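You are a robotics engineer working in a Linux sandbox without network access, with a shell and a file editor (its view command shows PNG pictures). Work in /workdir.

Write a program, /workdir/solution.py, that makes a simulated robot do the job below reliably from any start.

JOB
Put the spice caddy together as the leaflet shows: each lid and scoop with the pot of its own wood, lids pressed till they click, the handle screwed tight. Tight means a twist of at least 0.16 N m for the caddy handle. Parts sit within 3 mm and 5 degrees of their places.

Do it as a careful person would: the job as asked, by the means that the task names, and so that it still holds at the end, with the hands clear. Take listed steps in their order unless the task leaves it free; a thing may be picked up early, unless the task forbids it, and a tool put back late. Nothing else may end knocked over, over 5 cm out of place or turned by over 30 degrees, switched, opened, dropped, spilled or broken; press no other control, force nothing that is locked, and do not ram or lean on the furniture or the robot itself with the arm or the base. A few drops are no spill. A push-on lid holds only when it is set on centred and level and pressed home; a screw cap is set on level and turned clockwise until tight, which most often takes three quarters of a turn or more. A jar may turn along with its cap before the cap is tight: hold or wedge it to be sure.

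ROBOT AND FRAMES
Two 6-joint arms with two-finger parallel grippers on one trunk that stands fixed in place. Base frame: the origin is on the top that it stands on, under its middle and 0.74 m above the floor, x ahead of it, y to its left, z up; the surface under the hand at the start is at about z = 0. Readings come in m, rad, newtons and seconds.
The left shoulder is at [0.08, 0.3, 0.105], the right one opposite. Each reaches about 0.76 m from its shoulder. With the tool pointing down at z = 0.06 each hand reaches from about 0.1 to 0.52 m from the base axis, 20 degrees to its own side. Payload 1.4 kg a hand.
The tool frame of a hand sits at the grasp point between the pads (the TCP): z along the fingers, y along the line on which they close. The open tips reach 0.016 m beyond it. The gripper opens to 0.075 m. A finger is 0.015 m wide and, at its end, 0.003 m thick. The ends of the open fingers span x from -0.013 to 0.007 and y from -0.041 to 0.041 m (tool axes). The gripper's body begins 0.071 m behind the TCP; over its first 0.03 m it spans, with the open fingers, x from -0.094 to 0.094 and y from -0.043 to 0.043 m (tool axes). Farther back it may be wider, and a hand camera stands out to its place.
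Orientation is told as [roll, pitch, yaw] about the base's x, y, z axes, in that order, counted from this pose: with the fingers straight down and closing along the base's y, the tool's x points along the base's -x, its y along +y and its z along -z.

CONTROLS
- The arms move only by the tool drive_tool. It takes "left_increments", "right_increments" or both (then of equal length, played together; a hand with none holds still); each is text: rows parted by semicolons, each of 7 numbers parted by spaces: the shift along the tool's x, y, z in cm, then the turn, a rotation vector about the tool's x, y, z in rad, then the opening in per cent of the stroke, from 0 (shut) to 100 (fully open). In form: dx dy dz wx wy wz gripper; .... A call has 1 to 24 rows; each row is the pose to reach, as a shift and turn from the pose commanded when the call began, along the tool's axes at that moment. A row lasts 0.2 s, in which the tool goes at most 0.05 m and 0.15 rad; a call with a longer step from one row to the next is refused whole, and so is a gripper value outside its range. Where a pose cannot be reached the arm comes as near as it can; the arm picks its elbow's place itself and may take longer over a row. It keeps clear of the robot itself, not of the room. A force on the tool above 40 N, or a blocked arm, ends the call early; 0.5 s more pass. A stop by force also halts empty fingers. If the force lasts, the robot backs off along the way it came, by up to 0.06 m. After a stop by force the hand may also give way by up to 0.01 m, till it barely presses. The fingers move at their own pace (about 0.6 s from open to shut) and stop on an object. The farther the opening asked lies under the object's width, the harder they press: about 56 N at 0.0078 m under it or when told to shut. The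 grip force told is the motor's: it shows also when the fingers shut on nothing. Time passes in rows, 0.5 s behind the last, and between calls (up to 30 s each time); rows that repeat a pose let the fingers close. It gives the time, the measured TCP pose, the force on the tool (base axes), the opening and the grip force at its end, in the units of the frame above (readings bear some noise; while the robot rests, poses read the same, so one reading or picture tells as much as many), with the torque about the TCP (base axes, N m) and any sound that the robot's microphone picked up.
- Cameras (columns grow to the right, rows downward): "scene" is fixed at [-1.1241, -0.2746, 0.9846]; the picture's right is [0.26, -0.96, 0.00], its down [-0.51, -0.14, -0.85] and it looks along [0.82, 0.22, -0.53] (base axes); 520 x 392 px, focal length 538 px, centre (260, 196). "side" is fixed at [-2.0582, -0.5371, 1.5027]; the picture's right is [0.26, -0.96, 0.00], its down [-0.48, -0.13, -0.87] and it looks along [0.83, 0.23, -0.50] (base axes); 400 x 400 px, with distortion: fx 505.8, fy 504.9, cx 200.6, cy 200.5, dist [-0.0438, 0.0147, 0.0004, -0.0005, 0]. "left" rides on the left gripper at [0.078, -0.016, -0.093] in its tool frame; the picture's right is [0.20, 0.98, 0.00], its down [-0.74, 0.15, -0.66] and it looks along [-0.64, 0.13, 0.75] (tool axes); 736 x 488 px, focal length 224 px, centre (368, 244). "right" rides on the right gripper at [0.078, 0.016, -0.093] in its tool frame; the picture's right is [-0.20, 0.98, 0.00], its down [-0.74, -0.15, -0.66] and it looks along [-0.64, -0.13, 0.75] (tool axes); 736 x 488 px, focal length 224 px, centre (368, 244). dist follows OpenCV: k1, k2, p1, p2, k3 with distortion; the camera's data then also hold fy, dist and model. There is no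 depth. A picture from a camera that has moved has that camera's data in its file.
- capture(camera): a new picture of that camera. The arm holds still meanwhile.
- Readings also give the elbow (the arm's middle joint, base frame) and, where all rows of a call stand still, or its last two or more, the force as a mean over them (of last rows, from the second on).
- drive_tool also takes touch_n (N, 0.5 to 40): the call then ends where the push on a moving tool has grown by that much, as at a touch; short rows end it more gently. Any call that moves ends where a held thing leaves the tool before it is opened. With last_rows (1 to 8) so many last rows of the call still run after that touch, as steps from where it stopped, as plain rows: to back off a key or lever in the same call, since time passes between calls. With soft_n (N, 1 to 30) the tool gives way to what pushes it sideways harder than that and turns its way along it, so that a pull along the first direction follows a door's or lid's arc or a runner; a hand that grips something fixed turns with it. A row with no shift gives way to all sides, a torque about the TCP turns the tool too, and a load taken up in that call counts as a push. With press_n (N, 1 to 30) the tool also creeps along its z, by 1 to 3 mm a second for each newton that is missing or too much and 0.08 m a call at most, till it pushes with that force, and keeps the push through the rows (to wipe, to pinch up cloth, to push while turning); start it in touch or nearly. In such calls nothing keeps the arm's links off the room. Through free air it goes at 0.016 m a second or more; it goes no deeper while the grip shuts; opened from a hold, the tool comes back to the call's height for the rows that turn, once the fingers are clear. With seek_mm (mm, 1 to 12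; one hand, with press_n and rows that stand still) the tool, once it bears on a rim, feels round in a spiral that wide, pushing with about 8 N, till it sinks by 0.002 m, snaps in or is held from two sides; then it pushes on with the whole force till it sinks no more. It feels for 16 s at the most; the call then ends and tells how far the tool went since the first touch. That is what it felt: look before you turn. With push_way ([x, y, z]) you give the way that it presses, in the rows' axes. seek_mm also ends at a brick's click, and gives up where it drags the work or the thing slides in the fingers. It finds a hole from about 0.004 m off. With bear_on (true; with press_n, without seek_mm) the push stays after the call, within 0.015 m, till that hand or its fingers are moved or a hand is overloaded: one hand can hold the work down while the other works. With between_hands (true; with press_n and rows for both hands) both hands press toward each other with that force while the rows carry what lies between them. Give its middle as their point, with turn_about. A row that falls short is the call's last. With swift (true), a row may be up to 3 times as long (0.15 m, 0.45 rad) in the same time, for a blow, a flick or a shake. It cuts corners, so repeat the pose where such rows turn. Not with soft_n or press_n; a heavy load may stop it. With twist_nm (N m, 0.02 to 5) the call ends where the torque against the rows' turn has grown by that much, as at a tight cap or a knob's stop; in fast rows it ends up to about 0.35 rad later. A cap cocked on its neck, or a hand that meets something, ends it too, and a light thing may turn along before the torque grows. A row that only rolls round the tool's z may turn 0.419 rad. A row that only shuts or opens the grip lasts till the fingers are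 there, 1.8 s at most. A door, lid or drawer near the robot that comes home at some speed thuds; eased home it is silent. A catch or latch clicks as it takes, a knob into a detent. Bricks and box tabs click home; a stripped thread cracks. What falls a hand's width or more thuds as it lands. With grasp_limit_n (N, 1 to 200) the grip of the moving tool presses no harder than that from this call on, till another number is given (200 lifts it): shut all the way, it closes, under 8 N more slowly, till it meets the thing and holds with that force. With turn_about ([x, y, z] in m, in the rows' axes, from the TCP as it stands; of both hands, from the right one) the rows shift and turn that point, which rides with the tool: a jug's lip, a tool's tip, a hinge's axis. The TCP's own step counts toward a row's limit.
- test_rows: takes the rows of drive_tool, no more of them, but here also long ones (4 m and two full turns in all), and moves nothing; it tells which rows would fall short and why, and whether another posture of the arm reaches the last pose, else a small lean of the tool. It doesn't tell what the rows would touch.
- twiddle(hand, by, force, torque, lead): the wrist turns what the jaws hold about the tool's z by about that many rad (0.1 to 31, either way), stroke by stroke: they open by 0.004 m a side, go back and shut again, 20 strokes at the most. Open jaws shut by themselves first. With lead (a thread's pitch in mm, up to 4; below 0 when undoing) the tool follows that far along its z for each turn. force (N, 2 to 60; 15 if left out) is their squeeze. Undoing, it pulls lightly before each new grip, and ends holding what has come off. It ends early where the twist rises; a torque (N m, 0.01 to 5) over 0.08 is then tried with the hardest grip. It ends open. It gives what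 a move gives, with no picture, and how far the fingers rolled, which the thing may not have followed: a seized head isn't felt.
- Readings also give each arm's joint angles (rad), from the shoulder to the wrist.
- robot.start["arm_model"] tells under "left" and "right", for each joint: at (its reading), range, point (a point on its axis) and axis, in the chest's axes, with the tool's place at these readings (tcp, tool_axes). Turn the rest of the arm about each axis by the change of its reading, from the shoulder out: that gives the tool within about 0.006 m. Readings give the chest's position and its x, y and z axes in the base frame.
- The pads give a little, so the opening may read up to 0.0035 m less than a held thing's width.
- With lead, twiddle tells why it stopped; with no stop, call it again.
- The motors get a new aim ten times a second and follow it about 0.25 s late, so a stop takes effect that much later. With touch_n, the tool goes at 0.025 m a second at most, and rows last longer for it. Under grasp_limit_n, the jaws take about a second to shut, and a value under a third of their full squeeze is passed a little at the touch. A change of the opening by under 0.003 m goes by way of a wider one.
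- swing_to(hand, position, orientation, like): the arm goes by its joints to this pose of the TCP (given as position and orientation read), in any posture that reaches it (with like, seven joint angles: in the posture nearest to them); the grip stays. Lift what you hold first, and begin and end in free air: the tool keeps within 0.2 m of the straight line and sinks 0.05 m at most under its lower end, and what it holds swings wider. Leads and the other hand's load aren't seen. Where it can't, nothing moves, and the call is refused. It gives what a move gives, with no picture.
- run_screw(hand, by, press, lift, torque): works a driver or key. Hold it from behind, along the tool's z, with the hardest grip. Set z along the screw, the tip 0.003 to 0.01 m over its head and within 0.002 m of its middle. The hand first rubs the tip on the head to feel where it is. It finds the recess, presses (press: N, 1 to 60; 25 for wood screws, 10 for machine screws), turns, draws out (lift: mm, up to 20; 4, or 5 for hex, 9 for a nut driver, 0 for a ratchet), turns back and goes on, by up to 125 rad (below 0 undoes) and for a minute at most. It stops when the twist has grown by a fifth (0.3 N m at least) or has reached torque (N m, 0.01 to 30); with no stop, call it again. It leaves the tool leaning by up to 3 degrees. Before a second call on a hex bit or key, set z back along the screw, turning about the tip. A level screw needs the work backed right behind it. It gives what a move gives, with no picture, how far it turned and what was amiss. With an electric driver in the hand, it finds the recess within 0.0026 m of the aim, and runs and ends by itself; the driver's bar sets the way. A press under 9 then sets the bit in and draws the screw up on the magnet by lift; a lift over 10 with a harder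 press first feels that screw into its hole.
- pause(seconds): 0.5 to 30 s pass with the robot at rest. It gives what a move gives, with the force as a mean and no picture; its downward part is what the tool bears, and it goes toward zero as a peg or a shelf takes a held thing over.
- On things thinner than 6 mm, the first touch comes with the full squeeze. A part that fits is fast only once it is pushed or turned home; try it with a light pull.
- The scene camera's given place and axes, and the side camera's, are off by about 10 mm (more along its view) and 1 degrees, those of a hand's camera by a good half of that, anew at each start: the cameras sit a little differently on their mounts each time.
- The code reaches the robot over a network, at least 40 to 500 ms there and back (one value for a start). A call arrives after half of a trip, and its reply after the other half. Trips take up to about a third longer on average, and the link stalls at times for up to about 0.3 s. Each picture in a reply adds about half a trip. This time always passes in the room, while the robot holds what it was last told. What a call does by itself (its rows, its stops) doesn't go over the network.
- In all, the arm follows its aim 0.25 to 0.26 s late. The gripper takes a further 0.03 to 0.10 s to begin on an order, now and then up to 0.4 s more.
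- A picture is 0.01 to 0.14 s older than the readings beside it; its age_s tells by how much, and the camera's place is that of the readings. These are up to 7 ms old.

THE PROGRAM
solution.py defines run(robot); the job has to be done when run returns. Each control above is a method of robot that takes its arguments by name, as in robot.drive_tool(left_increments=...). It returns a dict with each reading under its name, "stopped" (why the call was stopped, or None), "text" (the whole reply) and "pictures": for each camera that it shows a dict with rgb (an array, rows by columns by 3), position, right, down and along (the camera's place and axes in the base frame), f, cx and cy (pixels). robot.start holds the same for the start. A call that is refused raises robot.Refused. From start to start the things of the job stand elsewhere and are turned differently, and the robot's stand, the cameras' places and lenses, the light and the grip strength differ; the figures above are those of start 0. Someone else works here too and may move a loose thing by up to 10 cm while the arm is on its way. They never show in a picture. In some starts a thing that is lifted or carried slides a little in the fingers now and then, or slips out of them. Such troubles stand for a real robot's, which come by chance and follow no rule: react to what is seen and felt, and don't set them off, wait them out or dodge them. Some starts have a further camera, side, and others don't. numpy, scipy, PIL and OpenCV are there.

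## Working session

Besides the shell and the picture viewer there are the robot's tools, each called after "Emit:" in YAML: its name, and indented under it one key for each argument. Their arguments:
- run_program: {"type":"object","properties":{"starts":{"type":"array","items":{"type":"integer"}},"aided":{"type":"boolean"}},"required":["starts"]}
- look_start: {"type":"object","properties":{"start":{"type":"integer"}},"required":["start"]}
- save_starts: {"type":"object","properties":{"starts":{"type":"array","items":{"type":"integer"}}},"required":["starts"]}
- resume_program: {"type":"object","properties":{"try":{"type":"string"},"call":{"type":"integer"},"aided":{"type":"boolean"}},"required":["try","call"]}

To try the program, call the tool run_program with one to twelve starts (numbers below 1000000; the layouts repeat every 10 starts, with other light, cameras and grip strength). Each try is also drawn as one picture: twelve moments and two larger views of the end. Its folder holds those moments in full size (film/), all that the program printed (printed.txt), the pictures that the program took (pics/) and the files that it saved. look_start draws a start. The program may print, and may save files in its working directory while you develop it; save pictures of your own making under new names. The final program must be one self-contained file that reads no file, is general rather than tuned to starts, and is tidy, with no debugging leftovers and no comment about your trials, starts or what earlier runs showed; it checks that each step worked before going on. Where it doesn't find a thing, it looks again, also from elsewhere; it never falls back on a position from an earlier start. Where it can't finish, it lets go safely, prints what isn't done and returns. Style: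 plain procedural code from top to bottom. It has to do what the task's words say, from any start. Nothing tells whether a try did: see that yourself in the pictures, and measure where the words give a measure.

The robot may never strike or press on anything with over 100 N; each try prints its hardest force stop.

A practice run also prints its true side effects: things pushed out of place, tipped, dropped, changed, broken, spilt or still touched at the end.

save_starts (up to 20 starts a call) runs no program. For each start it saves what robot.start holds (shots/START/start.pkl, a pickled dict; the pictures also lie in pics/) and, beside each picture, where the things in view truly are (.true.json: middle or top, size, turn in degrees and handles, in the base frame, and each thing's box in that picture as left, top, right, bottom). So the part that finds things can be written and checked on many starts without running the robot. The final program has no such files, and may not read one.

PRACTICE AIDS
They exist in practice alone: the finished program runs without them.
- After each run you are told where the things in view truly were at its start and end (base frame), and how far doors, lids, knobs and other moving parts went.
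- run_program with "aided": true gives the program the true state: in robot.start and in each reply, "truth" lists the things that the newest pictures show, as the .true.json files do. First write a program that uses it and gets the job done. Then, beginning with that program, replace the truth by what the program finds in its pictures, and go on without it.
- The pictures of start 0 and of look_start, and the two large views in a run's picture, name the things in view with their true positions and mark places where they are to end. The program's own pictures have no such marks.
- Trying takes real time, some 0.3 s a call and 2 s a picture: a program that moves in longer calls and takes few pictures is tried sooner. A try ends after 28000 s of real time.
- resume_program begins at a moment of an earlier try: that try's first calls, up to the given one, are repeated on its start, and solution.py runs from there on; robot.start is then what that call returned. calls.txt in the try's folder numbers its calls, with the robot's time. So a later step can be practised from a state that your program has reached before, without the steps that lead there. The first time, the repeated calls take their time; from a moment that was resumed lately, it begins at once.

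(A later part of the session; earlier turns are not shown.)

```bash
cd /workdir; cat src/70_move.py src/75_look.py
```

```text
# ---------------------------------------------------------------- keeping clear

# Balls that cover a finger (z, y beyond its pad, radius, the x of each) and the rest of the hand.
FINGER_BALLS = np.array([(x, y, z, r) for z, y, r, row in (
    (14, 1.4, 1.5, (-4.3, 0, 4.3)), (5, 2.4, 2.5, (-12, -5, 3.3)), (-4, 3.2, 3.5, (-20, -9, 2.5)),
    (-13, 4, 4.5, (-27, -17, -8, 1.5)), (-26, 7.5, 7, (-37, -24, -12, -1)), (-40, 11, 9.5, (-48, -33, -18, -3)),
    (-55, 15, 12, (-60, -42, -24, -6))) for x in row]) * MM
BODY_BALLS = np.array([(x, y, -80, 21) for x in (-75, -53, -31, -8) for y in (-24, 0, 24)]
                      + [(-44, 0, z, 38) for z in (-115, -145, -175)] + [(20, 0, -113, 14), (50, 0, -113, 14)]) * MM
TRUNK_BALLS = np.array([(0, 0, 0.02, 0.06), (0, 0, 0.07, 0.06)]
                       + [(-0.24 * (z - 0.1), 0, z, 0.04) for z in np.arange(0.1, 0.7, 0.03)])
FOOT_BALLS = np.array([(0, 0, z, 0.055) for z in (-0.08, -0.04, 0, 0.04)]
                      + [(x, y, -0.115, 0.03) for x in (-0.02, 0.02) for y in (-0.08, -0.05, 0.05, 0.08)])


def carried(poses, balls):
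    """Balls (x, y, z, radius) given in the frame of these poses."""
    centres = balls[:, :3] @ np.swapaxes(poses[..., :3, :3], -1, -2) + poses[..., None, :3, 3]
    return np.concatenate([centres, np.broadcast_to(balls[:, 3:], centres.shape[:-1] + (1,))], axis=-1)


def hand_balls(hand, opening):
    finger = FINGER_BALLS + [0, opening / 2, 0, 0]
    return np.vstack([finger, finger * [1, -1, 1, 1], BODY_BALLS, [(0.088, -0.016 * SIDES[hand], -0.108, 0.022)]])


def link_balls(hand, joints):
    upper, fore, wrist, _ = links(hand, joints)
    return np.concatenate([carried(pose, np.array([(0, 0, z, 0.05) for z in np.linspace(*span)]))
                           for pose, span in ((upper, (0.1, UPPER_ARM, 4)), (fore, (0.06, FOREARM, 5)),
                                              (wrist, (-WRIST, -WRIST, 1)))], axis=-2)


def part_balls(name):
    """Balls that cover a part, in its own frame."""
    points = SHAPES[name]["edges"]["at"]
    cells = np.unique(np.rint(points / (12 * MM)), axis=0, return_index=True)[1]
    return np.c_[points[cells], np.full(len(cells), 2 * MM)]


def gaps_to(form, pose, balls):
    """How far each ball is from a shape, up to 0.06 m."""
    x, y, z, length, width, rounding, height = form["blocks"].T
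    points, gaps = apply(inv(pose), balls[..., :3]), np.full(balls.shape[:-1], 0.06)
    extent = np.array([(np.abs(x) + length + rounding).max(), (np.abs(y) + width + rounding).max(), (z + height).max()])
    near = (np.abs(points) < extent + 0.06 + balls[..., 3:]).all(axis=-1)
    px, py, pz = points[near].T[..., None]
    aside = np.hypot(np.maximum(np.abs(px - x) - length, 0), np.maximum(np.abs(py - y) - width, 0)) - rounding
    above = np.abs(pz - z) - height
    distance = np.hypot(np.maximum(aside, 0), np.maximum(above, 0)) + np.minimum(np.maximum(aside, above), 0)
    gaps[near] = np.minimum(0.06, distance.min(axis=-1) - balls[near][:, 3])
    return gaps


def gaps_to_things(job, balls, but=()):
    """How far each ball is from each thing that stands about, or stood there when it was last seen."""
    poses = {**job.lost, **job.poses}
    return [gaps_to(SHAPES[name], poses[name], balls) for name in THINGS if name in poses and name not in but]


def room(job, balls, but=()):
    """How far each ball is from the nearest thing, up to 0.06 m."""
    return np.min([np.full(balls.shape[:-1], 0.06), *gaps_to_things(job, balls, but)], axis=0)


def robot_balls(other, joints):
    """What one hand has to keep clear of on the robot: the trunk, both arms' feet and the other arm."""
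    return np.vstack([TRUNK_BALLS, link_balls(other, joints), carried(tool_at(other, joints), hand_balls(other, STROKE)[-18:])]
                     + [carried(shift(*arm_base(side)), FOOT_BALLS) for side in SIDES])


def between(balls, others):
    """How far each ball is from the nearest of the others."""
    return (cdist(balls[..., :3].reshape(-1, 3), others[:, :3]) - others[:, 3]).min(axis=1).reshape(balls.shape[:-1]) - balls[..., 3]


def clearance(job, hand, joints, opening, load=None):
    """The gaps from the arm, the hand and its load to each obstacle, at each row of joint readings."""
    balls = hand_balls(hand, opening)
    if load:
        balls = np.vstack([balls, carried(load["pose"], part_balls(load["name"]))])
    balls, arm = carried(true_tool(job, hand, joints), balls), link_balls(hand, joints)
    gaps = [balls[..., 2] - balls[..., 3], between(balls, robot_balls(other_hand(hand), job.joints[other_hand(hand)])),
            between(arm, TRUNK_BALLS), *gaps_to_things(job, np.concatenate([balls, arm], axis=-2))]
    return np.stack([gap.min(axis=-1) for gap in gaps], axis=-1)


def pose_steps(poses):
    """The shift and the turn from each pose to the next."""
    cosine = (dot(poses[1:, :3, :3], poses[:-1, :3, :3]).sum(axis=-1) - 1) / 2
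    return norm(np.diff(poses[:, :3, 3], axis=0), axis=1), np.arccos(np.clip(cosine, -1, 1))


def joint_line(hand, start, end, stride, swing):
    """Joint angles from start to end, in steps of the tool no longer than a stride and a swing."""
    shifts, turns = pose_steps(tool_at(hand, np.linspace(start, end, 11)))
    return np.linspace(start, end, 1 + max(1, int(np.ceil(10 * max(shifts.max() / stride, turns.max() / swing)))))


def lookout(hand, bearing, pitch, shoulder=-0.3, wrist=1.48):
    """The arm drawn up, with its camera looking out over the table."""
    return np.array([-SIDES[hand] * bearing, shoulder, np.pi - pitch - shoulder - wrist, wrist, np.pi / 2, 0])


PARKED = {"left": lookout("left", 50 * DEG, 10 * DEG), "right": lookout("right", -20 * DEG, 10 * DEG)}


def find_route(job, hand, start, end):
    """The shortest way by up to two further postures that keeps clear of everything, or None."""
    load, bearings = job.held.get(hand), -SIDES[hand] * np.array([start[0], end[0]])
    opening = job.reply[hand + "_opening"] if load else job.openings[hand]
    vias = [lookout(hand, bearing, 15 * DEG, shoulder) for bearing in bearings for shoulder in (-0.3, -0.55)]
    vias += [np.minimum(joints_for(hand, raised(tool_at(hand, joints), rise)), HIGHEST - 0.07)
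             for joints in (start, end) for rise in (0.03, 0.06, 0.1, 0.15)]
    for choice in job.random.uniform([bearings.min() - 0.3, 0, -0.6, 0.9], [bearings.max() + 0.3, 0.7, 0.7, 1.48], (40, 4)):
        vias.append(np.r_[lookout(hand, *choice)[:4], (start[4:] + end[4:]) / 2])
    nodes = np.array([start, end] + [via for via in vias if leeway(np.array(via)) > 0.04])
    tools, gaps = tool_at(hand, nodes)[:, :3, 3], clearance(job, hand, nodes, opening, load)
    lengths = cdist(tools, tools) + 0.08 * cdist(nodes, nodes)
    least = {}

    def margin(a, b):
        """The margin that a stretch keeps; less is asked to an obstacle near a start or an end that has less to it."""
        if (a, b) not in least:
            line = joint_line(hand, nodes[a], nodes[b], 0.012, 0.1)
            gap = clearance(job, hand, line, opening, load)
            away = cdist(tool_at(hand, line)[:, :3, 3], tools[:2])[..., None]
            allowed = (gaps[:2] - 2 * MM + 0.15 * away).min(axis=1)
            least[a, b] = np.where(gap >= allowed, 1.0, gap).min()
        return least[a, b]

    for wanted in (0.022, 0.012, 0.005):
        free = [k for k in range(2, len(nodes)) if gaps[k].min() > wanted]
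        routes = [(0, 1)] + [(0, a, 1) for a in free] + [(0, a, b, 1) for a in free for b in free if a != b]
        for route in sorted(routes, key=lambda route: sum(lengths[a, b] for a, b in zip(route, route[1:]))):
            stretches = sorted(zip(route, route[1:]), key=lambda pair: min(pair) > 1)
            if all(margin(a, b) > wanted for a, b in stretches):
                return nodes[list(route)]
    return None


# ---------------------------------------------------------------- moving

class Setback(Exception):
    """A step did not work out, and has to be tried anew."""


# How far each joint's command runs ahead before friction lets the joint follow, and the torque per radian beyond that.
PLAY = np.array([2.3, 6.3, 6.7, 5.6, 3.9, 2.3]) * 1e-3
STIFFNESS = np.array([80, 80, 80, 10, 10, 10])


def drive(job, hand, line, touching=False, play=PLAY, **options):
    """Plays rows of joint readings, making up for the joints' play; gives why it was stopped, if it was.

    In free air, what a joint falls short is put down to friction, and the next call adds to it.
    While touching, it is put down to the touch, and the next call takes it back.
    """
    start = last = job.joints[hand]
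    orders, lead = [start + job.leads[hand]], np.clip(job.leads[hand], -play, play)
    for joints in line:
        moves = np.abs(joints - last) > 1.2e-3
        lead, last = np.where(moves, play * np.sign(joints - last), lead), np.where(moves, joints, last)
        orders += list(joint_line(hand, orders[-1], last + lead, 0.045, 0.14)[1:])
    poses, per_cent = tool_at(hand, orders), 100 * job.openings[hand] / STROKE
    for first in range(0, len(poses) - 1, 24):
        steps = [to_vector(inv(poses[first]) @ pose) for pose in poses[first + 1:first + 25]]
        rows = [" ".join(f"{number:.4f}" for number in (*100 * step[:3], *step[3:], per_cent)) for step in steps]
        try:
            job.reply = job.robot.drive_tool(**{hand + "_increments": "; ".join(rows)}, **options)
        except job.robot.Refused as refusal:
            raise Setback(f"a move of the {hand} arm was refused: {refusal}")
        job.heard.append(job.reply.get("heard", ""))
        if job.reply["stopped"]:
            break
    job.joints[hand] = joints_for(hand, read_pose(job.reply, hand))
    job.leads[hand] = orders[-1] - job.joints[hand]
    if not touching or job.reply["stopped"]:
        followed = (job.joints[hand] - start) * np.sign(lead) > 3e-3
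        job.leads[hand] = np.where(followed, PLAY * np.sign(lead), np.clip(job.leads[hand], -PLAY, PLAY))
    note("drive", hand[0], len(poses) - 1, options or "", "miss", (read_pose(job.reply, hand) - tool_at(hand, line[-1]))[:3, 3] / MM, "F", job.reply[hand + "_ft_force"], job.reply[hand + "_opening"], job.reply["stopped"] or "", {k: v for k, v in job.reply.items() if not k.startswith(("left", "right", "chest", "te", "time", "stopped", "pictures", "truth"))} or "")
    return job.reply["stopped"]


def follow(job, hand, line, rests=2, touching=False):
    """Goes along rows of joint readings, and comes to rest at the last."""
    if drive(job, hand, [*line] + [line[-1]] * rests, touching):
        raise Setback(f"the {hand} arm was stopped: {job.reply['stopped']}")


def travel(job, hand, joints):
    """Brings the arm into a posture, round whatever is in the way."""
    route = find_route(job, hand, job.joints[hand], joints)
    if route is None:
        raise Setback(f"there is no clear way for the {hand} arm")
    note("travel", hand, len(route), (joints / DEG).round())
    follow(job, hand, np.vstack([joint_line(hand, a, b, 0.035, 0.12) for a, b in zip(route, route[1:])])[1:])
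    if norm((tool_at(hand, job.joints[hand]) - tool_at(hand, joints))[:3, 3]) > 0.03:
        raise Setback(f"the {hand} arm did not get where it was sent")


def straight(job, hand, tool, stride=0.012):
    """The joint readings on the tool's straight way to a pose."""
    now = true_tool(job, hand)
    step = to_vector(inv(now) @ tool)
    count = 1 + int(max(norm(step[:3]) / stride, norm(step[3:]) / 0.08))
    line = joints_to_reach(job, hand, np.array([now @ to_pose(step * k / count) for k in range(1, count + 1)]))
    if np.isnan(line).any():
        raise Setback(f"the {hand} arm cannot reach that far")
    return line


def nudge(job, hand, tool, point, touching=False, pace=0.012):
    """Eases the tool toward a pose, caring most for where a point of it comes to be sideways.

    A joint that turns back lands less surely than one that goes on, so it is left still where the others can make up for it.
    """
    joints = job.joints[hand]
    wanted = straight(job, hand, tool)[-1] - joints
    levers = levers_of(true_tool(job, hand, joints + wanted + NUDGES) @ shift(*point))
    levers /= np.array([0.3 * MM, 0.3 * MM, 1.2 * MM, 0.5 * DEG, 0.5 * DEG, 0.7 * DEG])[:, None]
    choices = []
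    for free in map(np.array, product([False, True], repeat=6)):
        step = np.zeros(6)
        step[free] = np.linalg.lstsq(levers[:, free], levers @ wanted, rcond=None)[0]
        scatter = free * (0.5e-3 + 0.25 * np.abs(PLAY * np.sign(step) - np.clip(job.leads[hand], -PLAY, PLAY)))
        choices.append((np.sum((levers @ (step - wanted)) ** 2) + np.sum((levers * scatter) ** 2), step))
    step = min(choices, key=lambda choice: choice[0])[1]
    follow(job, hand, np.linspace(joints, joints + step, 3 + int(np.abs(step).max() / pace))[1:], 2, touching)


def relax(job, hand):
    """Takes back the part of the command that presses on something."""
    drive(job, hand, [job.joints[hand]] * 2, True, 0 * PLAY)


def bearing_down(job, hand, joints, point, force):
    """The joint angles to ask for so that, at these, a point of the tool presses straight down with a force."""
    return joints - force * levers_of(true_tool(job, hand, joints + NUDGES) @ shift(*point))[2] / STIFFNESS


def set_fingers(job, hand, opening, **options):
    job.openings[hand] = min(opening, STROKE)
    drive(job, hand, [job.joints[hand]], True, **options)


# ---------------------------------------------------------------- looking

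LOOKOUTS = {"left": [(70, 35), (15, 35), (-45, 35), (-85, 10), (-10, 10), (65, 10)],
            "right": [(0, 35), (55, 35), (95, 10), (20, 10)]}


def park(job, hand):
    if np.abs(job.joints[hand] - PARKED[hand]).max() > 0.15:
        travel(job, hand, PARKED[hand])


def take_view(job, hand):
    """Takes a picture; another one if the hand has not come to rest."""
    for _ in range(3):
        view = make_view(job, hand, job.robot.capture(camera=hand)["pictures"][hand])
        moved = norm((tool_at(hand, view["joints"]) - tool_at(hand, job.joints[hand]))[:3, 3])
        job.leads[hand] = job.leads[hand] + job.joints[hand] - view["joints"]
        job.joints[hand] = view["joints"]
        if moved < 2 * MM:
            break
    attend(job, view)
    note("VIEW")
    return view


def check_things(job, view, but=None):
    """Learns from the things near the camera, the plainest first; gives those that it has seen."""
    camera = camera_of(job, view)[:3, 3]
    names = [name for name in standing(job) if name != but and norm(job.poses[name][:3, 3] - camera) < 0.45]
    return [name for name in sorted(names, key=lambda name: -showing(job, view, name)) if sight(job, view, name)]


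def viewpoint(job, hand, point, distance):
    """A posture in which the hand's camera looks down on a point, unlike those tried lately; and what speaks against it."""
    base = arm_base(hand)
    aside, out, up, pitch, spin = (grid.ravel() for grid in np.meshgrid(
        [-0.35, 0, 0.35], np.arange(0.14, 0.63, 0.06), [0.1, 0.14, 0.19, 0.25] if "board" in job.poses else [0.21, 0.26], np.arange(0, 51, 10) * DEG, [-1.0, 0, 1.0]))
    bearing = np.arctan2(*(point - base)[1::-1]) + aside
    tools = shift(base[0] + out * np.cos(bearing), base[1] + out * np.sin(bearing), up) @ facing(bearing + spin, pitch)
    joints, cameras = joints_to_reach(job, hand, tools), tools @ job.mounts[hand]
    rays, seen = point - cameras[:, :3, 3], (inv(cameras) @ np.r_[point, 1])[:, :3]
    costs = ((np.log(norm(rays, axis=1) / distance) / 0.25) ** 2 + (np.arccos(-unit(rays)[:, 2]) / 0.6) ** 2
             + (1 - unit(seen) @ unit(np.array([0, -0.4, 1]))) / 0.04 + 0.2 * spin ** 2)
    for earlier in job.viewpoints[-6:]:
        costs += 4 * np.exp(-(norm(cameras[:, :3, 3] - earlier, axis=1) / 0.06) ** 2)
    best = np.argsort(np.where(leeway(joints) > 0.08, costs, np.inf))[:80]
    sight_lines = np.concatenate([np.linspace(cameras[best, :3, 3], point, 12, axis=1)[:, :-2], np.zeros((80, 10, 1))], axis=2)
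    costs = costs[best] + 10 * (np.minimum(room(job, sight_lines), between(sight_lines, TRUNK_BALLS)).min(axis=1) < 0.01)
    costs[clearance(job, hand, joints[best], STROKE, job.held.get(hand)).min(axis=1) < 0.03] = np.inf
    return joints[best[np.argmin(costs)]], costs.min()


def look_down_on(job, point, distance):
    """Takes a picture of a point from nearby, with the hand that suits it better."""
    choices = {hand: viewpoint(job, hand, point, distance) for hand in job.held or SIDES}
    hand = min(choices, key=lambda hand: choices[hand][1])
    if not np.isfinite(choices[hand][1]):
        raise Setback("no hand can get a closer look")
    park(job, other_hand(hand))
    if hand not in job.held:
        job.openings[hand] = STROKE
    job.viewpoints.append((true_tool(job, hand, choices[hand][0]) @ job.mounts[hand])[:3, 3])
    travel(job, hand, choices[hand][0])
    return take_view(job, hand)


def look_round(job):
    """Takes pictures of the whole table with both hands, from other places each time."""
    views, aside = [], (0, 14, -14)[job.rounds % 3]
    job.rounds += 1
    for hand, lookouts in LOOKOUTS.items():
        for bearing, pitch in lookouts:
            with suppress(Setback):
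                travel(job, hand, lookout(hand, (bearing + aside) * DEG, pitch * DEG))
                views.append(take_view(job, hand))
    return views


def get_ready(job):
    """Draws both arms up, and gets to know their cameras; gives the pictures taken."""
    views = [make_view(job, hand, job.robot.start["pictures"][hand]) for hand in SIDES]
    for hand in SIDES:
        bearing = -SIDES[hand] * job.joints[hand][0]
        follow(job, hand, straight(job, hand, shift(*true_tool(job, hand)[:2, 3], 0.16) @ facing(bearing, 8 * DEG), 0.03), 0)
        follow(job, hand, [lookout(hand, bearing, 25 * DEG)], 0)
    views += look_round(job)
    for hand in SIDES:
        own = [view for view in views if view["hand"] == hand]
        measure_mount(job, hand, own)
        measure_table_colour(job, hand, own)
    return views


def weed_out(job, views):
    """Learns from the pictures, and forgets the loose things that they do not bear out."""
    votes = dict.fromkeys(standing(job), 0)
    for view in views:
        attend(job, view)
        for name in sorted(votes, key=lambda name: -showing(job, view, name)):
            votes[name] += {None: 0, True: 3, False: -1}[sight(job, view, name)]
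    for name in votes:
        if votes[name] < 0 and name not in job.fitted:
            note("weeded", name)
            forget(job, name)
            if name != "board":
                del job.lost[name]


def take_stock(job, views):
    """Finds what is not yet known in pictures of the whole table; gives the places of what stays unexplained."""
    if "board" not in job.poses:
        find_board(job, [view for view in views if view["hand"] == "left"]) or find_board(job, views)
    weed_out(job, views)
    find_table(job, views)
    for name, find in (("leaflet", find_leaflet), ("rest", find_rest)):
        if name not in job.poses:
            find(job, views)
    for least in (0.8, 0.6):
        unexplained = find_parts(job, views, loose_parts(job), least)
    weed_out(job, views)
    return unexplained


def loose_parts(job):
    return [name for name in PLACES if name not in job.fitted + [held["name"] for held in job.held.values()]]


def search_near(job, name, point, distance):
    """Looks for a thing from nearby; tells whether it is found."""
    view = look_down_on(job, point, distance)
    check_things(job, view)
    if name == "board":
        find_board(job, [view])
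    else:
        find_parts(job, [view], loose_parts(job), 0.65)
    return name in job.poses


def search(job, name):
    """Finds a thing anew: round where it last was, then all over the table, then at whatever is unexplained."""
    if name in job.lost:
        point = job.lost[name][:3, 3] * [1, 1, 0]
        if any(search_near(job, name, point, distance) for distance in (0.28, 0.28, 0.33)):
            return
    for hand in SIDES:
        park(job, hand)
    unexplained, visited = take_stock(job, look_round(job)), []
    for point in unexplained:
        if name not in job.poses and all(norm(point - other) > 0.06 for other in visited):
            visited.append(point)
            search_near(job, name, point, 0.2)
    if name not in job.poses:
        raise Setback(f"the {name} is not to be found")
```

```bash
cd /workdir; cat src/80_grasp.py src/90_job.py
```

```text
# ---------------------------------------------------------------- choosing how to hold a part

PAD = np.array([-1, 0, 8]) * MM
HOVER = 45 * MM
PICK_SPARE, PLACE_SPARE = 20 * MM, 8 * MM


def grasp(point, spin, pitch, floor, width, cost=0.0):
    """The tool's pose in a part's frame with the pads at a point, their tips above a floor; in mm and degrees."""
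    pitch = pitch * DEG
    height = max(point[2], floor + 7.5 * np.cos(pitch) + max(6.8 * np.sin(pitch), -4 * np.sin(pitch)))
    return {"pose": shift(point[0] * MM, point[1] * MM, height * MM) @ facing(spin * DEG, pitch) @ shift(*-PAD),
            "width": width * MM, "cost": cost}


def grasps_of(name):
    kind, pitches = SHAPES[name]["kind"], (-40, -30, -20, -10, 0, 10, 20, 30, 38, 46, 52, 57)
    if kind == "handle":
        return [grasp((0, 0, 95), 0, pitch, 0, 32) for pitch in pitches + (62, 68)]
    if kind == "pot":
        return [grasp((0, 0, height), 0, pitch, 0, 2 * WOODS[name.split()[0]][0], cost)
                for height, cost in ((33, 0.0), (42, 0.5)) for pitch in pitches]
    if kind == "lid":
        return [grasp((0, 0, 24), 0, pitch, 16, 18.4) for pitch in pitches]
    holds = ((-9.5, 180, 4, 15, 0.0), (19.5, 0, 7, 30, 0.5), (19.5, 180, 7, 30, 0.5), (-26, 0, 3.5, 18, 1.2), (-26, 180, 3.5, 18, 1.2))
    return [grasp((x, 0, 0), spin, pitch, floor, width, cost) for x, spin, floor, width, cost in holds for pitch in pitches[:-1]]


def drawn_up(tool, rise):
    """The tool raised, and drawn back a little the way that its fingers point."""
    return shift(-0.6 * rise * tool[..., 0, 2], -0.6 * rise * tool[..., 1, 2], rise) @ tool


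def stance_gaps(job, hand, name, joints, opening, width):
    """The gaps that the arm keeps on its way to each stance: to all things, and from its fingertips to what they reach down to."""
    tools, arm = true_tool(job, hand, joints), link_balls(hand, joints[0])
    tips = hand_balls(hand, opening)[:, 2] > -5 * MM
    body, open_tips = (carried(tools, hand_balls(hand, opening)[which]) for which in (~tips, tips))
    gaps = [room(job, body), body[..., 2] - body[..., 3], room(job, open_tips, [name, "board", "rest"]),
            between(body, robot_balls(other_hand(hand), PARKED[other_hand(hand)])),
            room(job, arm)[None], between(arm, TRUNK_BALLS)[None] - 5 * MM]
    low = np.concatenate([open_tips[0], carried(tools[0], hand_balls(hand, width)[tips])], axis=-2)
    below = np.minimum(room(job, low, [name]), low[..., 2] - low[..., 3])
    return np.min([gap.min(axis=(0, 2)) for gap in gaps], axis=0), below.min(axis=-1)


def stance_costs(job, hand, name, tools, width, picking):
    """What speaks against having the tool at each of these poses, with the part between its fingers."""
    costs, opening = np.full(len(tools), np.inf), min(STROKE, width + (PICK_SPARE if picking else PLACE_SPARE))
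    way = [(drawn_up if picking else raised)(tools, rise) for rise in (0, HOVER / 2, HOVER)]
    joints = joints_to_reach(job, hand, np.array(way))
    play = leeway(joints).min(axis=0)
    good = play > 0.03
    if good.any():
        joints, play, tools = joints[:, good], play[good], tools[good]
        gap, below = stance_gaps(job, hand, name, joints, opening, width)
        sight_line = np.c_[np.linspace(job.mounts[hand][:3, 3], PAD, 8)[:-2], np.full(6, 0.0)]
        view = room(job, carried(tools, sight_line), [name]).min(axis=-1)
        slant = np.arccos(np.clip(-tools[:, 2, 2], -1, 1))
        costs[good] = (np.where(gap < -2 * MM, np.inf, 3 * ramp(gap, 12 * MM, 2 * MM) ** 2) + 2 * ramp(play, 0.25, 0.06) ** 2
                       + 15 * ramp(gap, 2 * MM, -2 * MM) + 15 * ramp(play, 0.06, 0.03) + 16 * ramp(below, 3 * MM, -7 * MM)
                       + 2 * ramp(view, 20 * MM, 0) + (slant / 0.6) ** 2 + (tools[:, 2, 0] > 0) * slant
                       + 0.2 * (joints[0, :, 5] / 1.5) ** 2 + (joints[0, :, 4] - np.pi / 2) ** 2)
    return costs


def stances(job, hand, name, pose, grasps, picking):
    """For each grasp of a part at a pose: the best pose of the tool, and what speaks against it.

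    A round part may be taken from any side. A scoop may be put down leaning a little, and then settles.
    """
    leans = np.array([0] if picking else [0, -7, 7, -13, 13]) * DEG
    variants = turn("z", np.arange(24) * 15 * DEG) if SHAPES[name]["round"] else turn("x", leans)
    tools = pose @ variants @ np.array([grasp["pose"] for grasp in grasps])[:, None]
    costs, widths = np.zeros(tools.shape[:2]), np.array([grasp["width"] for grasp in grasps])
    for width in set(widths):
        chosen = tools[widths == width]
        costs[widths == width] = stance_costs(job, hand, name, chosen.reshape(-1, 4, 4), width, picking).reshape(chosen.shape[:2])
    costs += (np.arccos(variants[:, 2, 2]) / (10 * DEG)) ** 2
    return tools[np.arange(len(grasps)), costs.argmin(axis=1)], costs.min(axis=1)


def pose_costs(job, name, pose, picking):
    """What speaks against each hand and grasp at a part's pose."""
    return np.array([stances(job, hand, name, pose, grasps_of(name), picking)[1] for hand in SIDES])


def free_spots(job, name, near):
    """Poses near a point at which a part could be put down on the open table."""
    inland = cv2.erode(job.table.astype(np.uint8), np.ones((29, 29))) > 0
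    points = CELLS[::8, ::8][(inland & (cv2.blur(job.bare.astype(np.float32), (15, 15)) > 0.6))[::8, ::8]]
    balls = np.c_[points, np.full(len(points), 0.01), np.full(len(points), 0.03)]
    good = (room(job, balls, [name]) > 0.03) & (between(balls, robot_balls("right", PARKED["right"])) > 0.03)
    good &= np.abs(norm(points - arm_base("left")[:2], axis=1) - 0.35) < 0.17
    points = points[good][np.argsort(norm(points[good] - near[:2], axis=1))][:40:2]
    return [shift(*point) @ pose for point in points for pose in upright_poses(name)[::3]]


def plan_move(job, name, goal):
    """The hand and the grasp for a part, and the spot on the way to its goal where it is put down, if any."""
    extra = np.array([grasp["cost"] for grasp in grasps_of(name)])
    here, there = pose_costs(job, name, job.poses[name], True), 2 * pose_costs(job, name, goal, False)
    for side, index in job.tried:  # what has just failed is less likely to be chosen again
        here[side] += 0.5 + 1.5 * (np.arange(len(extra)) == index)
    plans = [((here + there + extra).min(), here + there + extra, None)]
    if plans[0][0] > 4 + 6 * job.detours.count(name) + here.min() + there.min():
        for spot in free_spots(job, name, job.poses[name][:3, 3]):
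            halfway = pose_costs(job, name, spot, True) + extra
            plans.append((3 + 6 * job.detours.count(name) + (here + halfway).min() + (halfway + there).min(), here + halfway, spot))
    cost, costs, pose = min(plans, key=lambda plan: plan[0])
    if not np.isfinite(cost):
        raise Setback(f"no hand can take the {name} to its place")
    hand, index = np.unravel_index(np.argmin(costs), costs.shape)
    job.tried.append((hand, index))
    note("plan", name, list(SIDES)[hand], index, "direct" if pose is None else pose[:2, 3] * 100, round(plans[0][0], 1), round(cost, 1), round(here.min(), 1), round(there.min(), 1))
    return list(SIDES)[hand], grasps_of(name)[index], pose


# ---------------------------------------------------------------- picking up and putting down

# How far a part is let into its place, or over it.
ENTRY = {"handle": 14 * MM, "pot": 8 * MM, "lid": 6.5 * MM, "scoop": 12 * MM}
HELD_DOUBT = np.diag(np.square([3 * MM, 0.7 * MM, 3 * MM, 2 * DEG, 6 * DEG, 2 * DEG]))


def look_at(job, name, view):
    """Finds a thing that may have been moved in a picture, and learns from all that it shows; gives what it has seen."""
    signs = sorted([name] + (job.fitted if name == "board" else []), key=lambda sign: -showing(job, view, sign))
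    for across in (1.5 * MM, 10 * MM):
        loosen(job, name, on_table(across, across / 0.12))
        for sign in signs[:3]:
            if sight(job, view, sign):
                return [sign] + check_things(job, view, sign)
    forget(job, name)
    job.tried.clear()
    raise Setback(f"the {name} is not where it was")


def held_pose(job, hand):
    return true_tool(job, hand) @ job.held[hand]["pose"]


def lose_held(job, hand):
    """Notes that the part has left the fingers about here."""
    pose = shift(*held_pose(job, hand)[:2, 3])
    job.lost[job.held.pop(hand)["name"]] = pose


def lift(job, hand, tool):
    """Raises the tool to a pose, unless it turns out to drag the caddy along."""
    start, line = job.joints[hand], straight(job, hand, tool, 8 * MM)
    follow(job, hand, line[:3])
    note("lift", job.reply[hand + "_mean force"])
    if job.reply[hand + "_mean force"][2] < -5.5:
        follow(job, hand, [line[0], start], touching=True)
        set_fingers(job, hand, job.reply[hand + "_opening"] + (PLACE_SPARE if hand in job.held else -3 * MM))
        if hand in job.held:
            lose_held(job, hand)
        raise Setback(f"the {hand} hand is caught")
    if len(line) > 3:
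        follow(job, hand, line[3:])


def open_fingers(job, hand, opening):
    """Opens the fingers; where something is in their way, a little higher up."""
    for _ in range(4):
        relax(job, hand)
        set_fingers(job, hand, opening)
        if job.reply[hand + "_opening"] > job.openings[hand] - 2.5 * MM:
            return
        set_fingers(job, hand, job.reply[hand + "_opening"] - 1 * MM)
        follow(job, hand, straight(job, hand, raised(true_tool(job, hand), 3 * MM)))
    raise Setback(f"the {hand} fingers do not open")


def close_fingers(job, hand, name, width):
    set_fingers(job, hand, 0)
    note("gripped", name, job.reply[hand + "_opening"], width, job.reply[hand + "_finger_force"])
    if not -5 * MM < job.reply[hand + "_opening"] - width < 4 * MM:
        open_fingers(job, hand, width + PICK_SPARE)
        raise Setback(f"the fingers did not close on the {name} as they should")


def grip(job, hand, name, grasp, spot):
    """Closes the fingers on a part that is bound for a spot on the table, or else for its place."""
    park(job, other_hand(hand))
    tool = stances(job, hand, name, job.poses[name], [grasp], True)[0][0]
    hold = inv(job.poses[name]) @ tool
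    job.openings[hand] = min(STROKE, grasp["width"] + PICK_SPARE)
    travel(job, hand, joints_to_reach(job, hand, drawn_up(tool, HOVER)))
    for rises in ((30, 18), (8, 0)):
        look_at(job, "board" if name in job.fitted else name, take_view(job, hand))
        for rise in rises:
            nudge(job, hand, drawn_up(job.poses[name] @ hold, rise * MM), PAD)
    for _ in range(2):
        if norm((true_tool(job, hand) - job.poses[name] @ hold)[:3, 3]) > 2 * MM:
            nudge(job, hand, job.poses[name] @ hold, PAD)
    note("at grasp", to_vector(inv(job.poses[name] @ hold) @ true_tool(job, hand)) / [MM, MM, MM, DEG, DEG, DEG])
    close_fingers(job, hand, name, grasp["width"])
    pose = inv(true_tool(job, hand)) @ job.poses.pop(name)
    job.lost.pop(name, None)
    job.held[hand] = {"name": name, "pose": shift(y=-apply(pose @ hold, PAD)[1]) @ pose, "spot": spot,
                      "setbacks": 0, "seated": name in job.fitted}
    job.fitted = [part for part in job.fitted if part != name]


def measure_held(job, view, afresh=False):
    """Finds how the part lies in the fingers. It is taken to lie as before unless the picture clearly says otherwise."""
    hand = view["hand"]
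    held = job.held[hand]
    form, guess, others = SHAPES[held["name"]], inv(job.mounts[hand]) @ held["pose"], in_the_way(job, view, held["name"])
    lever = adjoint(inv(held["pose"]) @ shift(*PAD))
    spread = lever @ HELD_DOUBT @ lever.T
    seen = fit(view, form, guess, spread / 100, others, (2, 2))
    note("   held tight", round(seen["support"], 2), round(seen["count"]), to_vector(inv(guess) @ seen["pose"]) / [MM, MM, MM, DEG, DEG, DEG])
    if afresh or seen["support"] < 0.8:
        moved = fit_widely(view, form, guess, spread, others)
        note("   held wide", round(moved["support"], 2), round(moved["count"]), to_vector(inv(guess) @ moved["pose"]) / [MM, MM, MM, DEG, DEG, DEG])
        if moved["support"] > seen["support"] + (0 if afresh else 0.2):
            seen = moved
    if seen["support"] < 0.5:
        raise Setback(f"the {held['name']} is not to be seen in the fingers")
    held["pose"] = job.mounts[hand] @ seen["pose"]


def ease_to(job, hand, pose, touching=False):
    """Eases the held part toward a pose."""
    held = job.held[hand]["pose"]
    nudge(job, hand, pose @ inv(held), held[:3, 3], touching)


def stance_with_load(job, hand, pose):
    """The best pose of the tool for having the held part at a pose, and what speaks against it."""
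    held = job.held[hand]
    grasp = {"pose": inv(held["pose"]), "width": job.reply[hand + "_opening"]}
    return [result[0] for result in stances(job, hand, held["name"], pose, [grasp], False)]


def carry(job, hand, pose, rise):
    """Carries the held part to above a pose; gives that pose, turned as it suits the arm if the part is round."""
    held = job.held[hand]
    tool, cost = stance_with_load(job, hand, pose)
    if not np.isfinite(cost):
        held["setbacks"] += 2
        raise Setback(f"the {held['name']} cannot be put down as it is held")
    travel(job, hand, joints_to_reach(job, hand, raised(tool, rise)))
    return tool @ held["pose"]


def place_of(job, name):
    """The pose in which a part belongs: a lid on its pot, anything else on the board."""
    if SHAPES[name]["kind"] != "lid":
        return job.poses["board"] @ PLACES[name]
    pot = name.replace("lid", "pot")
    return shift(*(job.poses[pot] @ inv(PLACES[pot]) @ PLACES[name])[:3, 3])


def line_up(job, hand, name):
    """Brings the held part to just above its place; gives its pose in that place."""
    entry = ENTRY[SHAPES[name]["kind"]]
    spin = inv(place_of(job, name)) @ carry(job, hand, place_of(job, name), entry + 25 * MM)
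    for rises in ((18, 12), (7, 3), (10, 6, 3), (10, 6, 3)):
        view = take_view(job, hand)
        look_at(job, "board", view)
        measure_held(job, view)
        seat = place_of(job, name) @ spin
        for rise in rises:
            ease_to(job, hand, raised(seat, entry + rise * MM))
        miss = to_vector(inv(seat) @ held_pose(job, hand))
        note("line up", miss / [MM, MM, MM, DEG, DEG, DEG])
        if rises[-1] == 3 and norm(miss[:2]) < 1.2 * MM:
            break
    return seat


def lower(job, hand, seat, depth):
    """Lowers the held part onto its seat, aiming a little deeper; gives how far above the seat it has come to rest."""
    follow(job, hand, straight(job, hand, raised(seat, -depth) @ inv(job.held[hand]["pose"]), 4 * MM), touching=True)
    miss = to_vector(inv(seat) @ held_pose(job, hand))
    note("lowered", miss / [MM, MM, MM, DEG, DEG, DEG])
    return miss[2]


def let_go(job, hand, pose, on=None):
    """Stops pressing, opens the fingers a little, and rises clear of the part without brushing it."""
    tool = true_tool(job, hand)
    way = UP - tool[2, 1] * tool[:3, 1]
    open_fingers(job, hand, job.reply[hand + "_opening"] + PLACE_SPARE)
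    name = job.held.pop(hand)["name"]
    believe(job, name, pose, doubt(1.5 * MM, 1.5 * MM, 2 * DEG, 3 * DEG), on)
    job.fitted += [name] if on else []
    job.tried.clear()
    lift(job, hand, shift(*HOVER * way) @ tool)


def handy_spot(job, hand):
    """A free spot nearby where the held part can be put down as it is held."""
    spots = free_spots(job, job.held[hand]["name"], held_pose(job, hand)[:3, 3])
    if not spots:
        raise Setback("there is no free spot on the table")
    return min(spots, key=lambda spot: stance_with_load(job, hand, spot)[1])


def put_aside(job, hand, spot):
    """Stands the held part on the table."""
    seat = carry(job, hand, spot, 25 * MM)
    view = take_view(job, hand)
    measure_held(job, view)
    check_things(job, view)
    if lower(job, hand, seat, 4 * MM) > 12 * MM:
        job.bare[norm(CELLS - spot[:2, 3], axis=-1) < 0.05] = False
        job.held[hand]["spot"] = handy_spot(job, hand)
        raise Setback("something is in the way on the table")
    job.detours.append(job.held[hand]["name"])
    let_go(job, hand, shift(*(held_pose(job, hand) - seat)[:2, 3]) @ spot)
```

```bash
cd /workdir; cat src/95_run.py; cat dev/wrap.sh dev/devrun.py dev/core.py dev/build.py dev/ed.py
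```

```text
# ---------------------------------------------------------------- putting the caddy together

TIGHT = 0.27      # N m beyond the twist that the loose handle takes
THREAD = 1.25 * MM
MOST_SETBACKS = 10


def press_lid(job, hand, seat):
    """Presses the lid straight down, ever harder, until it clicks."""
    point = job.held[hand]["pose"][:3, 3]
    for force in (6, 10, 14, 18, 23, 28):
        follow(job, hand, [bearing_down(job, hand, job.joints[hand], point, force)], 3, True)
        note("press", force, job.reply[hand + "_mean force"], job.heard[-1])
        if "snap" in " ".join(job.heard):
            return
    raise Setback("the lid did not click")


def stroke_range(job, hand, seat, hold):
    """The angles about the stud between which the arm can carry its hold on the handle."""
    angles = np.arange(-12, 13) * 10 * DEG
    blocked = ~np.isfinite(stance_costs(job, hand, "handle", seat @ turn("z", angles) @ hold, 32 * MM, False))
    return (max([-2.2, *angles[blocked & (angles < 0)]]) + 10 * DEG, min([2.2, *angles[blocked & (angles > 0)]]) - 10 * DEG)


def screw_handle(job, hand, seat):
    """Turns the handle down its stud, stroke by stroke, until it is tight."""
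    hold = inv(job.held[hand]["pose"])
    height = (inv(seat) @ held_pose(job, hand))[2, 3]
    last, first = stroke_range(job, hand, seat, hold)
    note("strokes", last / DEG, first / DEG, height / MM)
    if first - last < 20 * DEG:
        raise Setback("there is no room to turn the handle")
    angle, turned, tightened, twists, gain = 0.0, 0.0, 0.0, [0.05], 0.0
    job.held[hand]["seated"] = True

    def way(start, end):
        angles = np.linspace(start, end, 2 + int(abs(end - start) / 0.12))[1:]
        sunk = min(THREAD * turned / 2 / np.pi, max(height, 0))
        return joints_to_reach(job, hand, raised(seat, height - sunk) @ turn("z", angles) @ hold)

    while gain < TIGHT:
        if turned > 7 * 2 * np.pi or tightened > 35 * DEG:
            raise Setback("the handle does not get tight")
        if angle < last + 2 * DEG:
            open_fingers(job, hand, 46 * MM)
            follow(job, hand, way(angle, first))
            close_fingers(job, hand, "handle", 32 * MM)
            angle = first
        step = min(np.clip(TIGHT + 0.05 - gain, 3 * DEG, 20 * DEG), angle - last)
        force = 4 if gain < 0.08 else 10
        follow(job, hand, [bearing_down(job, hand, joints, PAD, force) for joints in way(angle, angle - step)], 0, True)
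        angle, turned = angle - step, turned + step
        twists.append(job.reply[hand + "_torque"][2])
        gain = twists[-1] - np.median(twists)
        tightened += step * (gain > 0.15)
        note("turned", round(turned / DEG), twists[-1], (inv(seat) @ held_pose(job, hand))[:3, 3] / MM)


FASTENINGS = {"handle": screw_handle, "lid": press_lid}


def misplacement(job, name):
    """How far a part is from its place, as a share of what is allowed."""
    miss = inv(job.poses["board"] @ PLACES[name]) @ job.poses[name]
    angle = tilt_of(miss) if SHAPES[name]["round"] else norm(to_vector(miss)[3:])
    note("placed", name, to_vector(miss) / [MM, MM, MM, DEG, DEG, DEG])
    return max(norm(miss[:3, 3]) / (3 * MM), angle / (5 * DEG))


def check_fitted(job, name, seen):
    """Checks that a part sits in its place; while what has been seen leaves that in doubt, looks at it from elsewhere."""
    for distance in (0.2, 0.17, 0.24):
        if name not in seen or misplacement(job, name) > 0.85:
            loosen(job, name, doubt(1.5 * MM, 1.5 * MM, 2 * DEG, 3 * DEG))
            seen += look_at(job, "board", look_down_on(job, job.poses[name][:3, 3], distance))
    if name in seen and misplacement(job, name) <= 1:
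        job.unsure.discard(name)
    elif name in job.fast:  # pulling on it would take the caddy or the pot along
        job.unsure.add(name)
    else:
        job.fitted.remove(name)
        raise Setback(f"the {name} does not sit in its place")


def put_in(job, hand, name):
    """Lowers the held part into its place; gives its pose there."""
    kind = SHAPES[name]["kind"]
    seat = line_up(job, hand, name)
    job.heard.clear()
    gap = lower(job, hand, seat, {"handle": -2, "lid": 0}.get(kind, 3) * MM)
    if gap > {"handle": 9, "pot": 4.5, "lid": 5, "scoop": 6}[kind] * MM:
        raise Setback(f"the {name} did not go into its place")
    return seat


def fit_part(job, hand, name):
    """Puts the held part into its place, makes it fast, and checks it."""
    held = job.held[hand]
    if held["seated"]:
        seat = raised(held_pose(job, hand), (place_of(job, name) - held_pose(job, hand))[2, 3])
    else:
        seat = put_in(job, hand, name)
    if SHAPES[name]["kind"] in FASTENINGS:
        FASTENINGS[SHAPES[name]["kind"]](job, hand, seat)
        job.fast.append(name)
    held["seated"] = True
    let_go(job, hand, place_of(job, name), "board")
    check_fitted(job, name, look_at(job, "board", take_view(job, hand)))


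def undone(job):
    """The parts that are not yet in their places and fast, in the leaflet's order."""
    return [name for name in PLACES if name not in (job.fast if SHAPES[name]["kind"] in FASTENINGS else job.fitted)]


def advance(job, name):
    """Brings a part into its place, or to where it can be taken there from."""
    for needed in ["board"] + [name] * (not job.held):
        if needed not in job.poses:
            search(job, needed)
    if not job.held:
        hand, grasp, spot = plan_move(job, name, place_of(job, name))
        grip(job, hand, name, grasp, spot)
        if not job.held[hand]["seated"]:
            lift(job, hand, drawn_up(true_tool(job, hand), HOVER))
            measure_held(job, take_view(job, hand), True)
    [(hand, held)] = job.held.items()
    if held["name"] != name or held["setbacks"] > 3:
        put_aside(job, hand, handy_spot(job, hand))
    elif held["spot"] is not None:
        put_aside(job, hand, held["spot"])
    else:
        fit_part(job, hand, name)


def check_caddy(job):
    """Looks the whole caddy over once more. The pots are hidden by their lids, which are fast on them."""
    if "board" not in job.poses:
        search(job, "board")
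    for name in job.fitted:
        loosen(job, name, doubt(0.7 * MM, 0.7 * MM, 1 * DEG, 2 * DEG))
    seen = look_at(job, "board", look_down_on(job, job.poses["board"][:3, 3], 0.27))
    for name in PLACES:
        if SHAPES[name]["kind"] != "pot":
            check_fitted(job, name, seen)


def recover(job):
    """After a setback: notes a part that has left the fingers, leaves one that is seated, and lifts the hands clear."""
    for hand, held in list(job.held.items()):
        held["setbacks"] += 1
        relax(job, hand)
        if held["seated"]:
            let_go(job, hand, place_of(job, held["name"]), "board")
        elif job.reply[hand + "_opening"] < 4 * MM:
            lose_held(job, hand)
    for hand in SIDES:
        height = 0.16 if "board" in job.poses else 0.2
        tools = raised(true_tool(job, hand), np.arange(0.01, height - true_tool(job, hand)[2, 3], 0.01))
        tools = tools[np.cumprod(leeway(joints_to_reach(job, hand, tools)) > 0.03) > 0]
        if len(tools):
            lift(job, hand, tools[-1])


def assemble(job):
    """Fits part after part and checks the whole; a step that has too many setbacks ends the work."""
    setbacks, upset = [], False
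    while True:
        step = (undone(job) + ["whole caddy"])[0]
        if setbacks.count(step) + job.detours.count(step) > MOST_SETBACKS:
            raise Setback(f"too much has gone wrong with the {step}")
        note("STEP", step)
        try:
            if upset:
                recover(job)
            elif undone(job):
                advance(job, step)
            else:
                return check_caddy(job)
            upset = False
        except Setback as setback:
            print(f"Trying again: {setback}.")
            note("SETBACK", setback)
            setbacks.append(step)
            upset = True


def set_down_here(job, hand):
    """Lowers the held part until it rests on whatever is under it, and lets go."""
    drop = held_pose(job, hand)[2, 3]
    drive(job, hand, straight(job, hand, raised(true_tool(job, hand), -drop), 5 * MM), True, touch_n=10)
    let_go(job, hand, held_pose(job, hand))


def finish(job):
    """Puts down whatever is still held, and draws both hands clear."""
    for attempt in range(4):
        try:
            if attempt or job.held:
                recover(job)
            for hand in list(job.held):
                if attempt < 2:
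                    put_aside(job, hand, handy_spot(job, hand))
                else:
                    set_down_here(job, hand)
            for hand in SIDES:
                park(job, hand)
            return
        except Setback as setback:
            print(f"While finishing, {setback}.")


def run(robot):
    job = new_job(robot)
    try:
        take_stock(job, get_ready(job))
        assemble(job)
    except Setback as setback:
        print(f"Giving up: {setback}.")
    finish(job)
    if undone(job):
        print(f"Not done: {', '.join(undone(job))}.")
    if job.unsure:
        print(f"Made fast, but not seen to sit right: {', '.join(sorted(job.unsure))}.")
    if not undone(job) and not job.unsure:
        print("The caddy is put together.")
#!/bin/bash
# wrap.sh [most] [run call] : make solution.py the dev wrapper
ck=None; [ -n "$2" ] && ck="('$2',$3)"
printf "import sys; sys.path.insert(0,'/workdir/dev')\nfrom devrun import whole\ndef run(robot): whole(robot,${1:-8},$ck)\n" > /workdir/solution.py
"dev helpers: logging, checkpoints"
import core
from core import *
from rec import Rec
import pickle,os,traceback,gzip,time
def start(robot,ck=None):
    robot=Rec(robot); f=open('notes.txt','w'); box=[]
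    def note(*a):
        if a[0] in('VIEW','STEP') and box: checkpoint(box[0])
        if a[0]=='VIEW': return
        with np.printoptions(precision=1):
            f.write('%d %s\n'%(robot.n+robot.n0,' '.join(str(round(x,4) if isinstance(x,float) else x) for x in a))); f.flush()
    core.note=note; robot.n0=0
    if ck:
        job=pickle.load(gzip.open(glob.glob(f'/workdir/runs/{ck[0]}*')[0]+f'/ck{ck[1]}.pkl.gz','rb')); robot.n0=ck[1]; job.robot=robot
        for k,v in vars(new_job(type('R',(),{'start':job.reply}))).items(): hasattr(job,k) or setattr(job,k,v)
    else: job=new_job(robot)
    open('n0.txt','w').write(str(robot.n0)); box.append(job)
    return job
def checkpoint(job,tag=''):
    r,p=job.robot,job.reply; job.robot=None; job.reply={k:v for k,v in p.items() if k!='pictures'}
    with gzip.open(f'ck{r.n+r.n0}.pkl.gz','wb',compresslevel=1) as f: pickle.dump(job,f)
    job.robot,job.reply=r,p
    if tag: core.note('CHECKPOINT',tag)
def say(*a): core.note(*a)
def told(job): return job.reply['text'].split('chest axes')[1][60:].replace('\n','|')
def truth(job,*names): 
    t=job.robot.truth; return str([(t[n]['centre'],t[n]['yaw'],t[n]['tilt']) for n in names if n in t])
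def whole(robot,most=4,ck=None):
    core.MOST_SETBACKS=most; t0=time.time(); job=start(robot,ck); real=core.new_job; core.new_job=lambda r:job
    if ck: assemble(job); finish(job)
    else: core.run(robot)
    say('END',round(time.time()-t0),round(time.process_time()))
import glob
NOTES=[]
def note(*a): NOTES.append(' '.join(str(x) for x in a))
for _f in sorted(glob.glob('/workdir/src/[0-9]*.py')): exec(compile(open(_f).read(),_f,'exec'))
np.set_printoptions(precision=4,suppress=True,linewidth=170,legacy='1.25')
"python build.py [out] : concatenate src into one file, without the note(...) lines"
import glob,re,sys,ast
s=open('/workdir/src/00_head.txt').read()
for f in sorted(glob.glob('/workdir/src/[0-9]*.py')):
    s+=''.join(l for l in open(f) if not re.match(r'\s*note\(',l))
assert 'note(' not in s; ast.parse(s)
open(sys.argv[1] if len(sys.argv)>1 else '/workdir/solution.py','w').write(s); print(len(s.splitlines()),'lines')
def sub(f,a,b):
    f='/workdir/src/'+[x for x in __import__('os').listdir('/workdir/src') if x.startswith(str(f))][0]
    s=open(f).read(); assert a in s,(f,a); open(f,'w').write(s.replace(a,b))
def cut(f,a,b,new=''):
    f='/workdir/src/'+[x for x in __import__('os').listdir('/workdir/src') if x.startswith(str(f))][0]
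    s=open(f).read(); i=s.index(a); j=s.index(b,i) if b else len(s); open(f,'w').write(s[:i]+new+s[j:])
```

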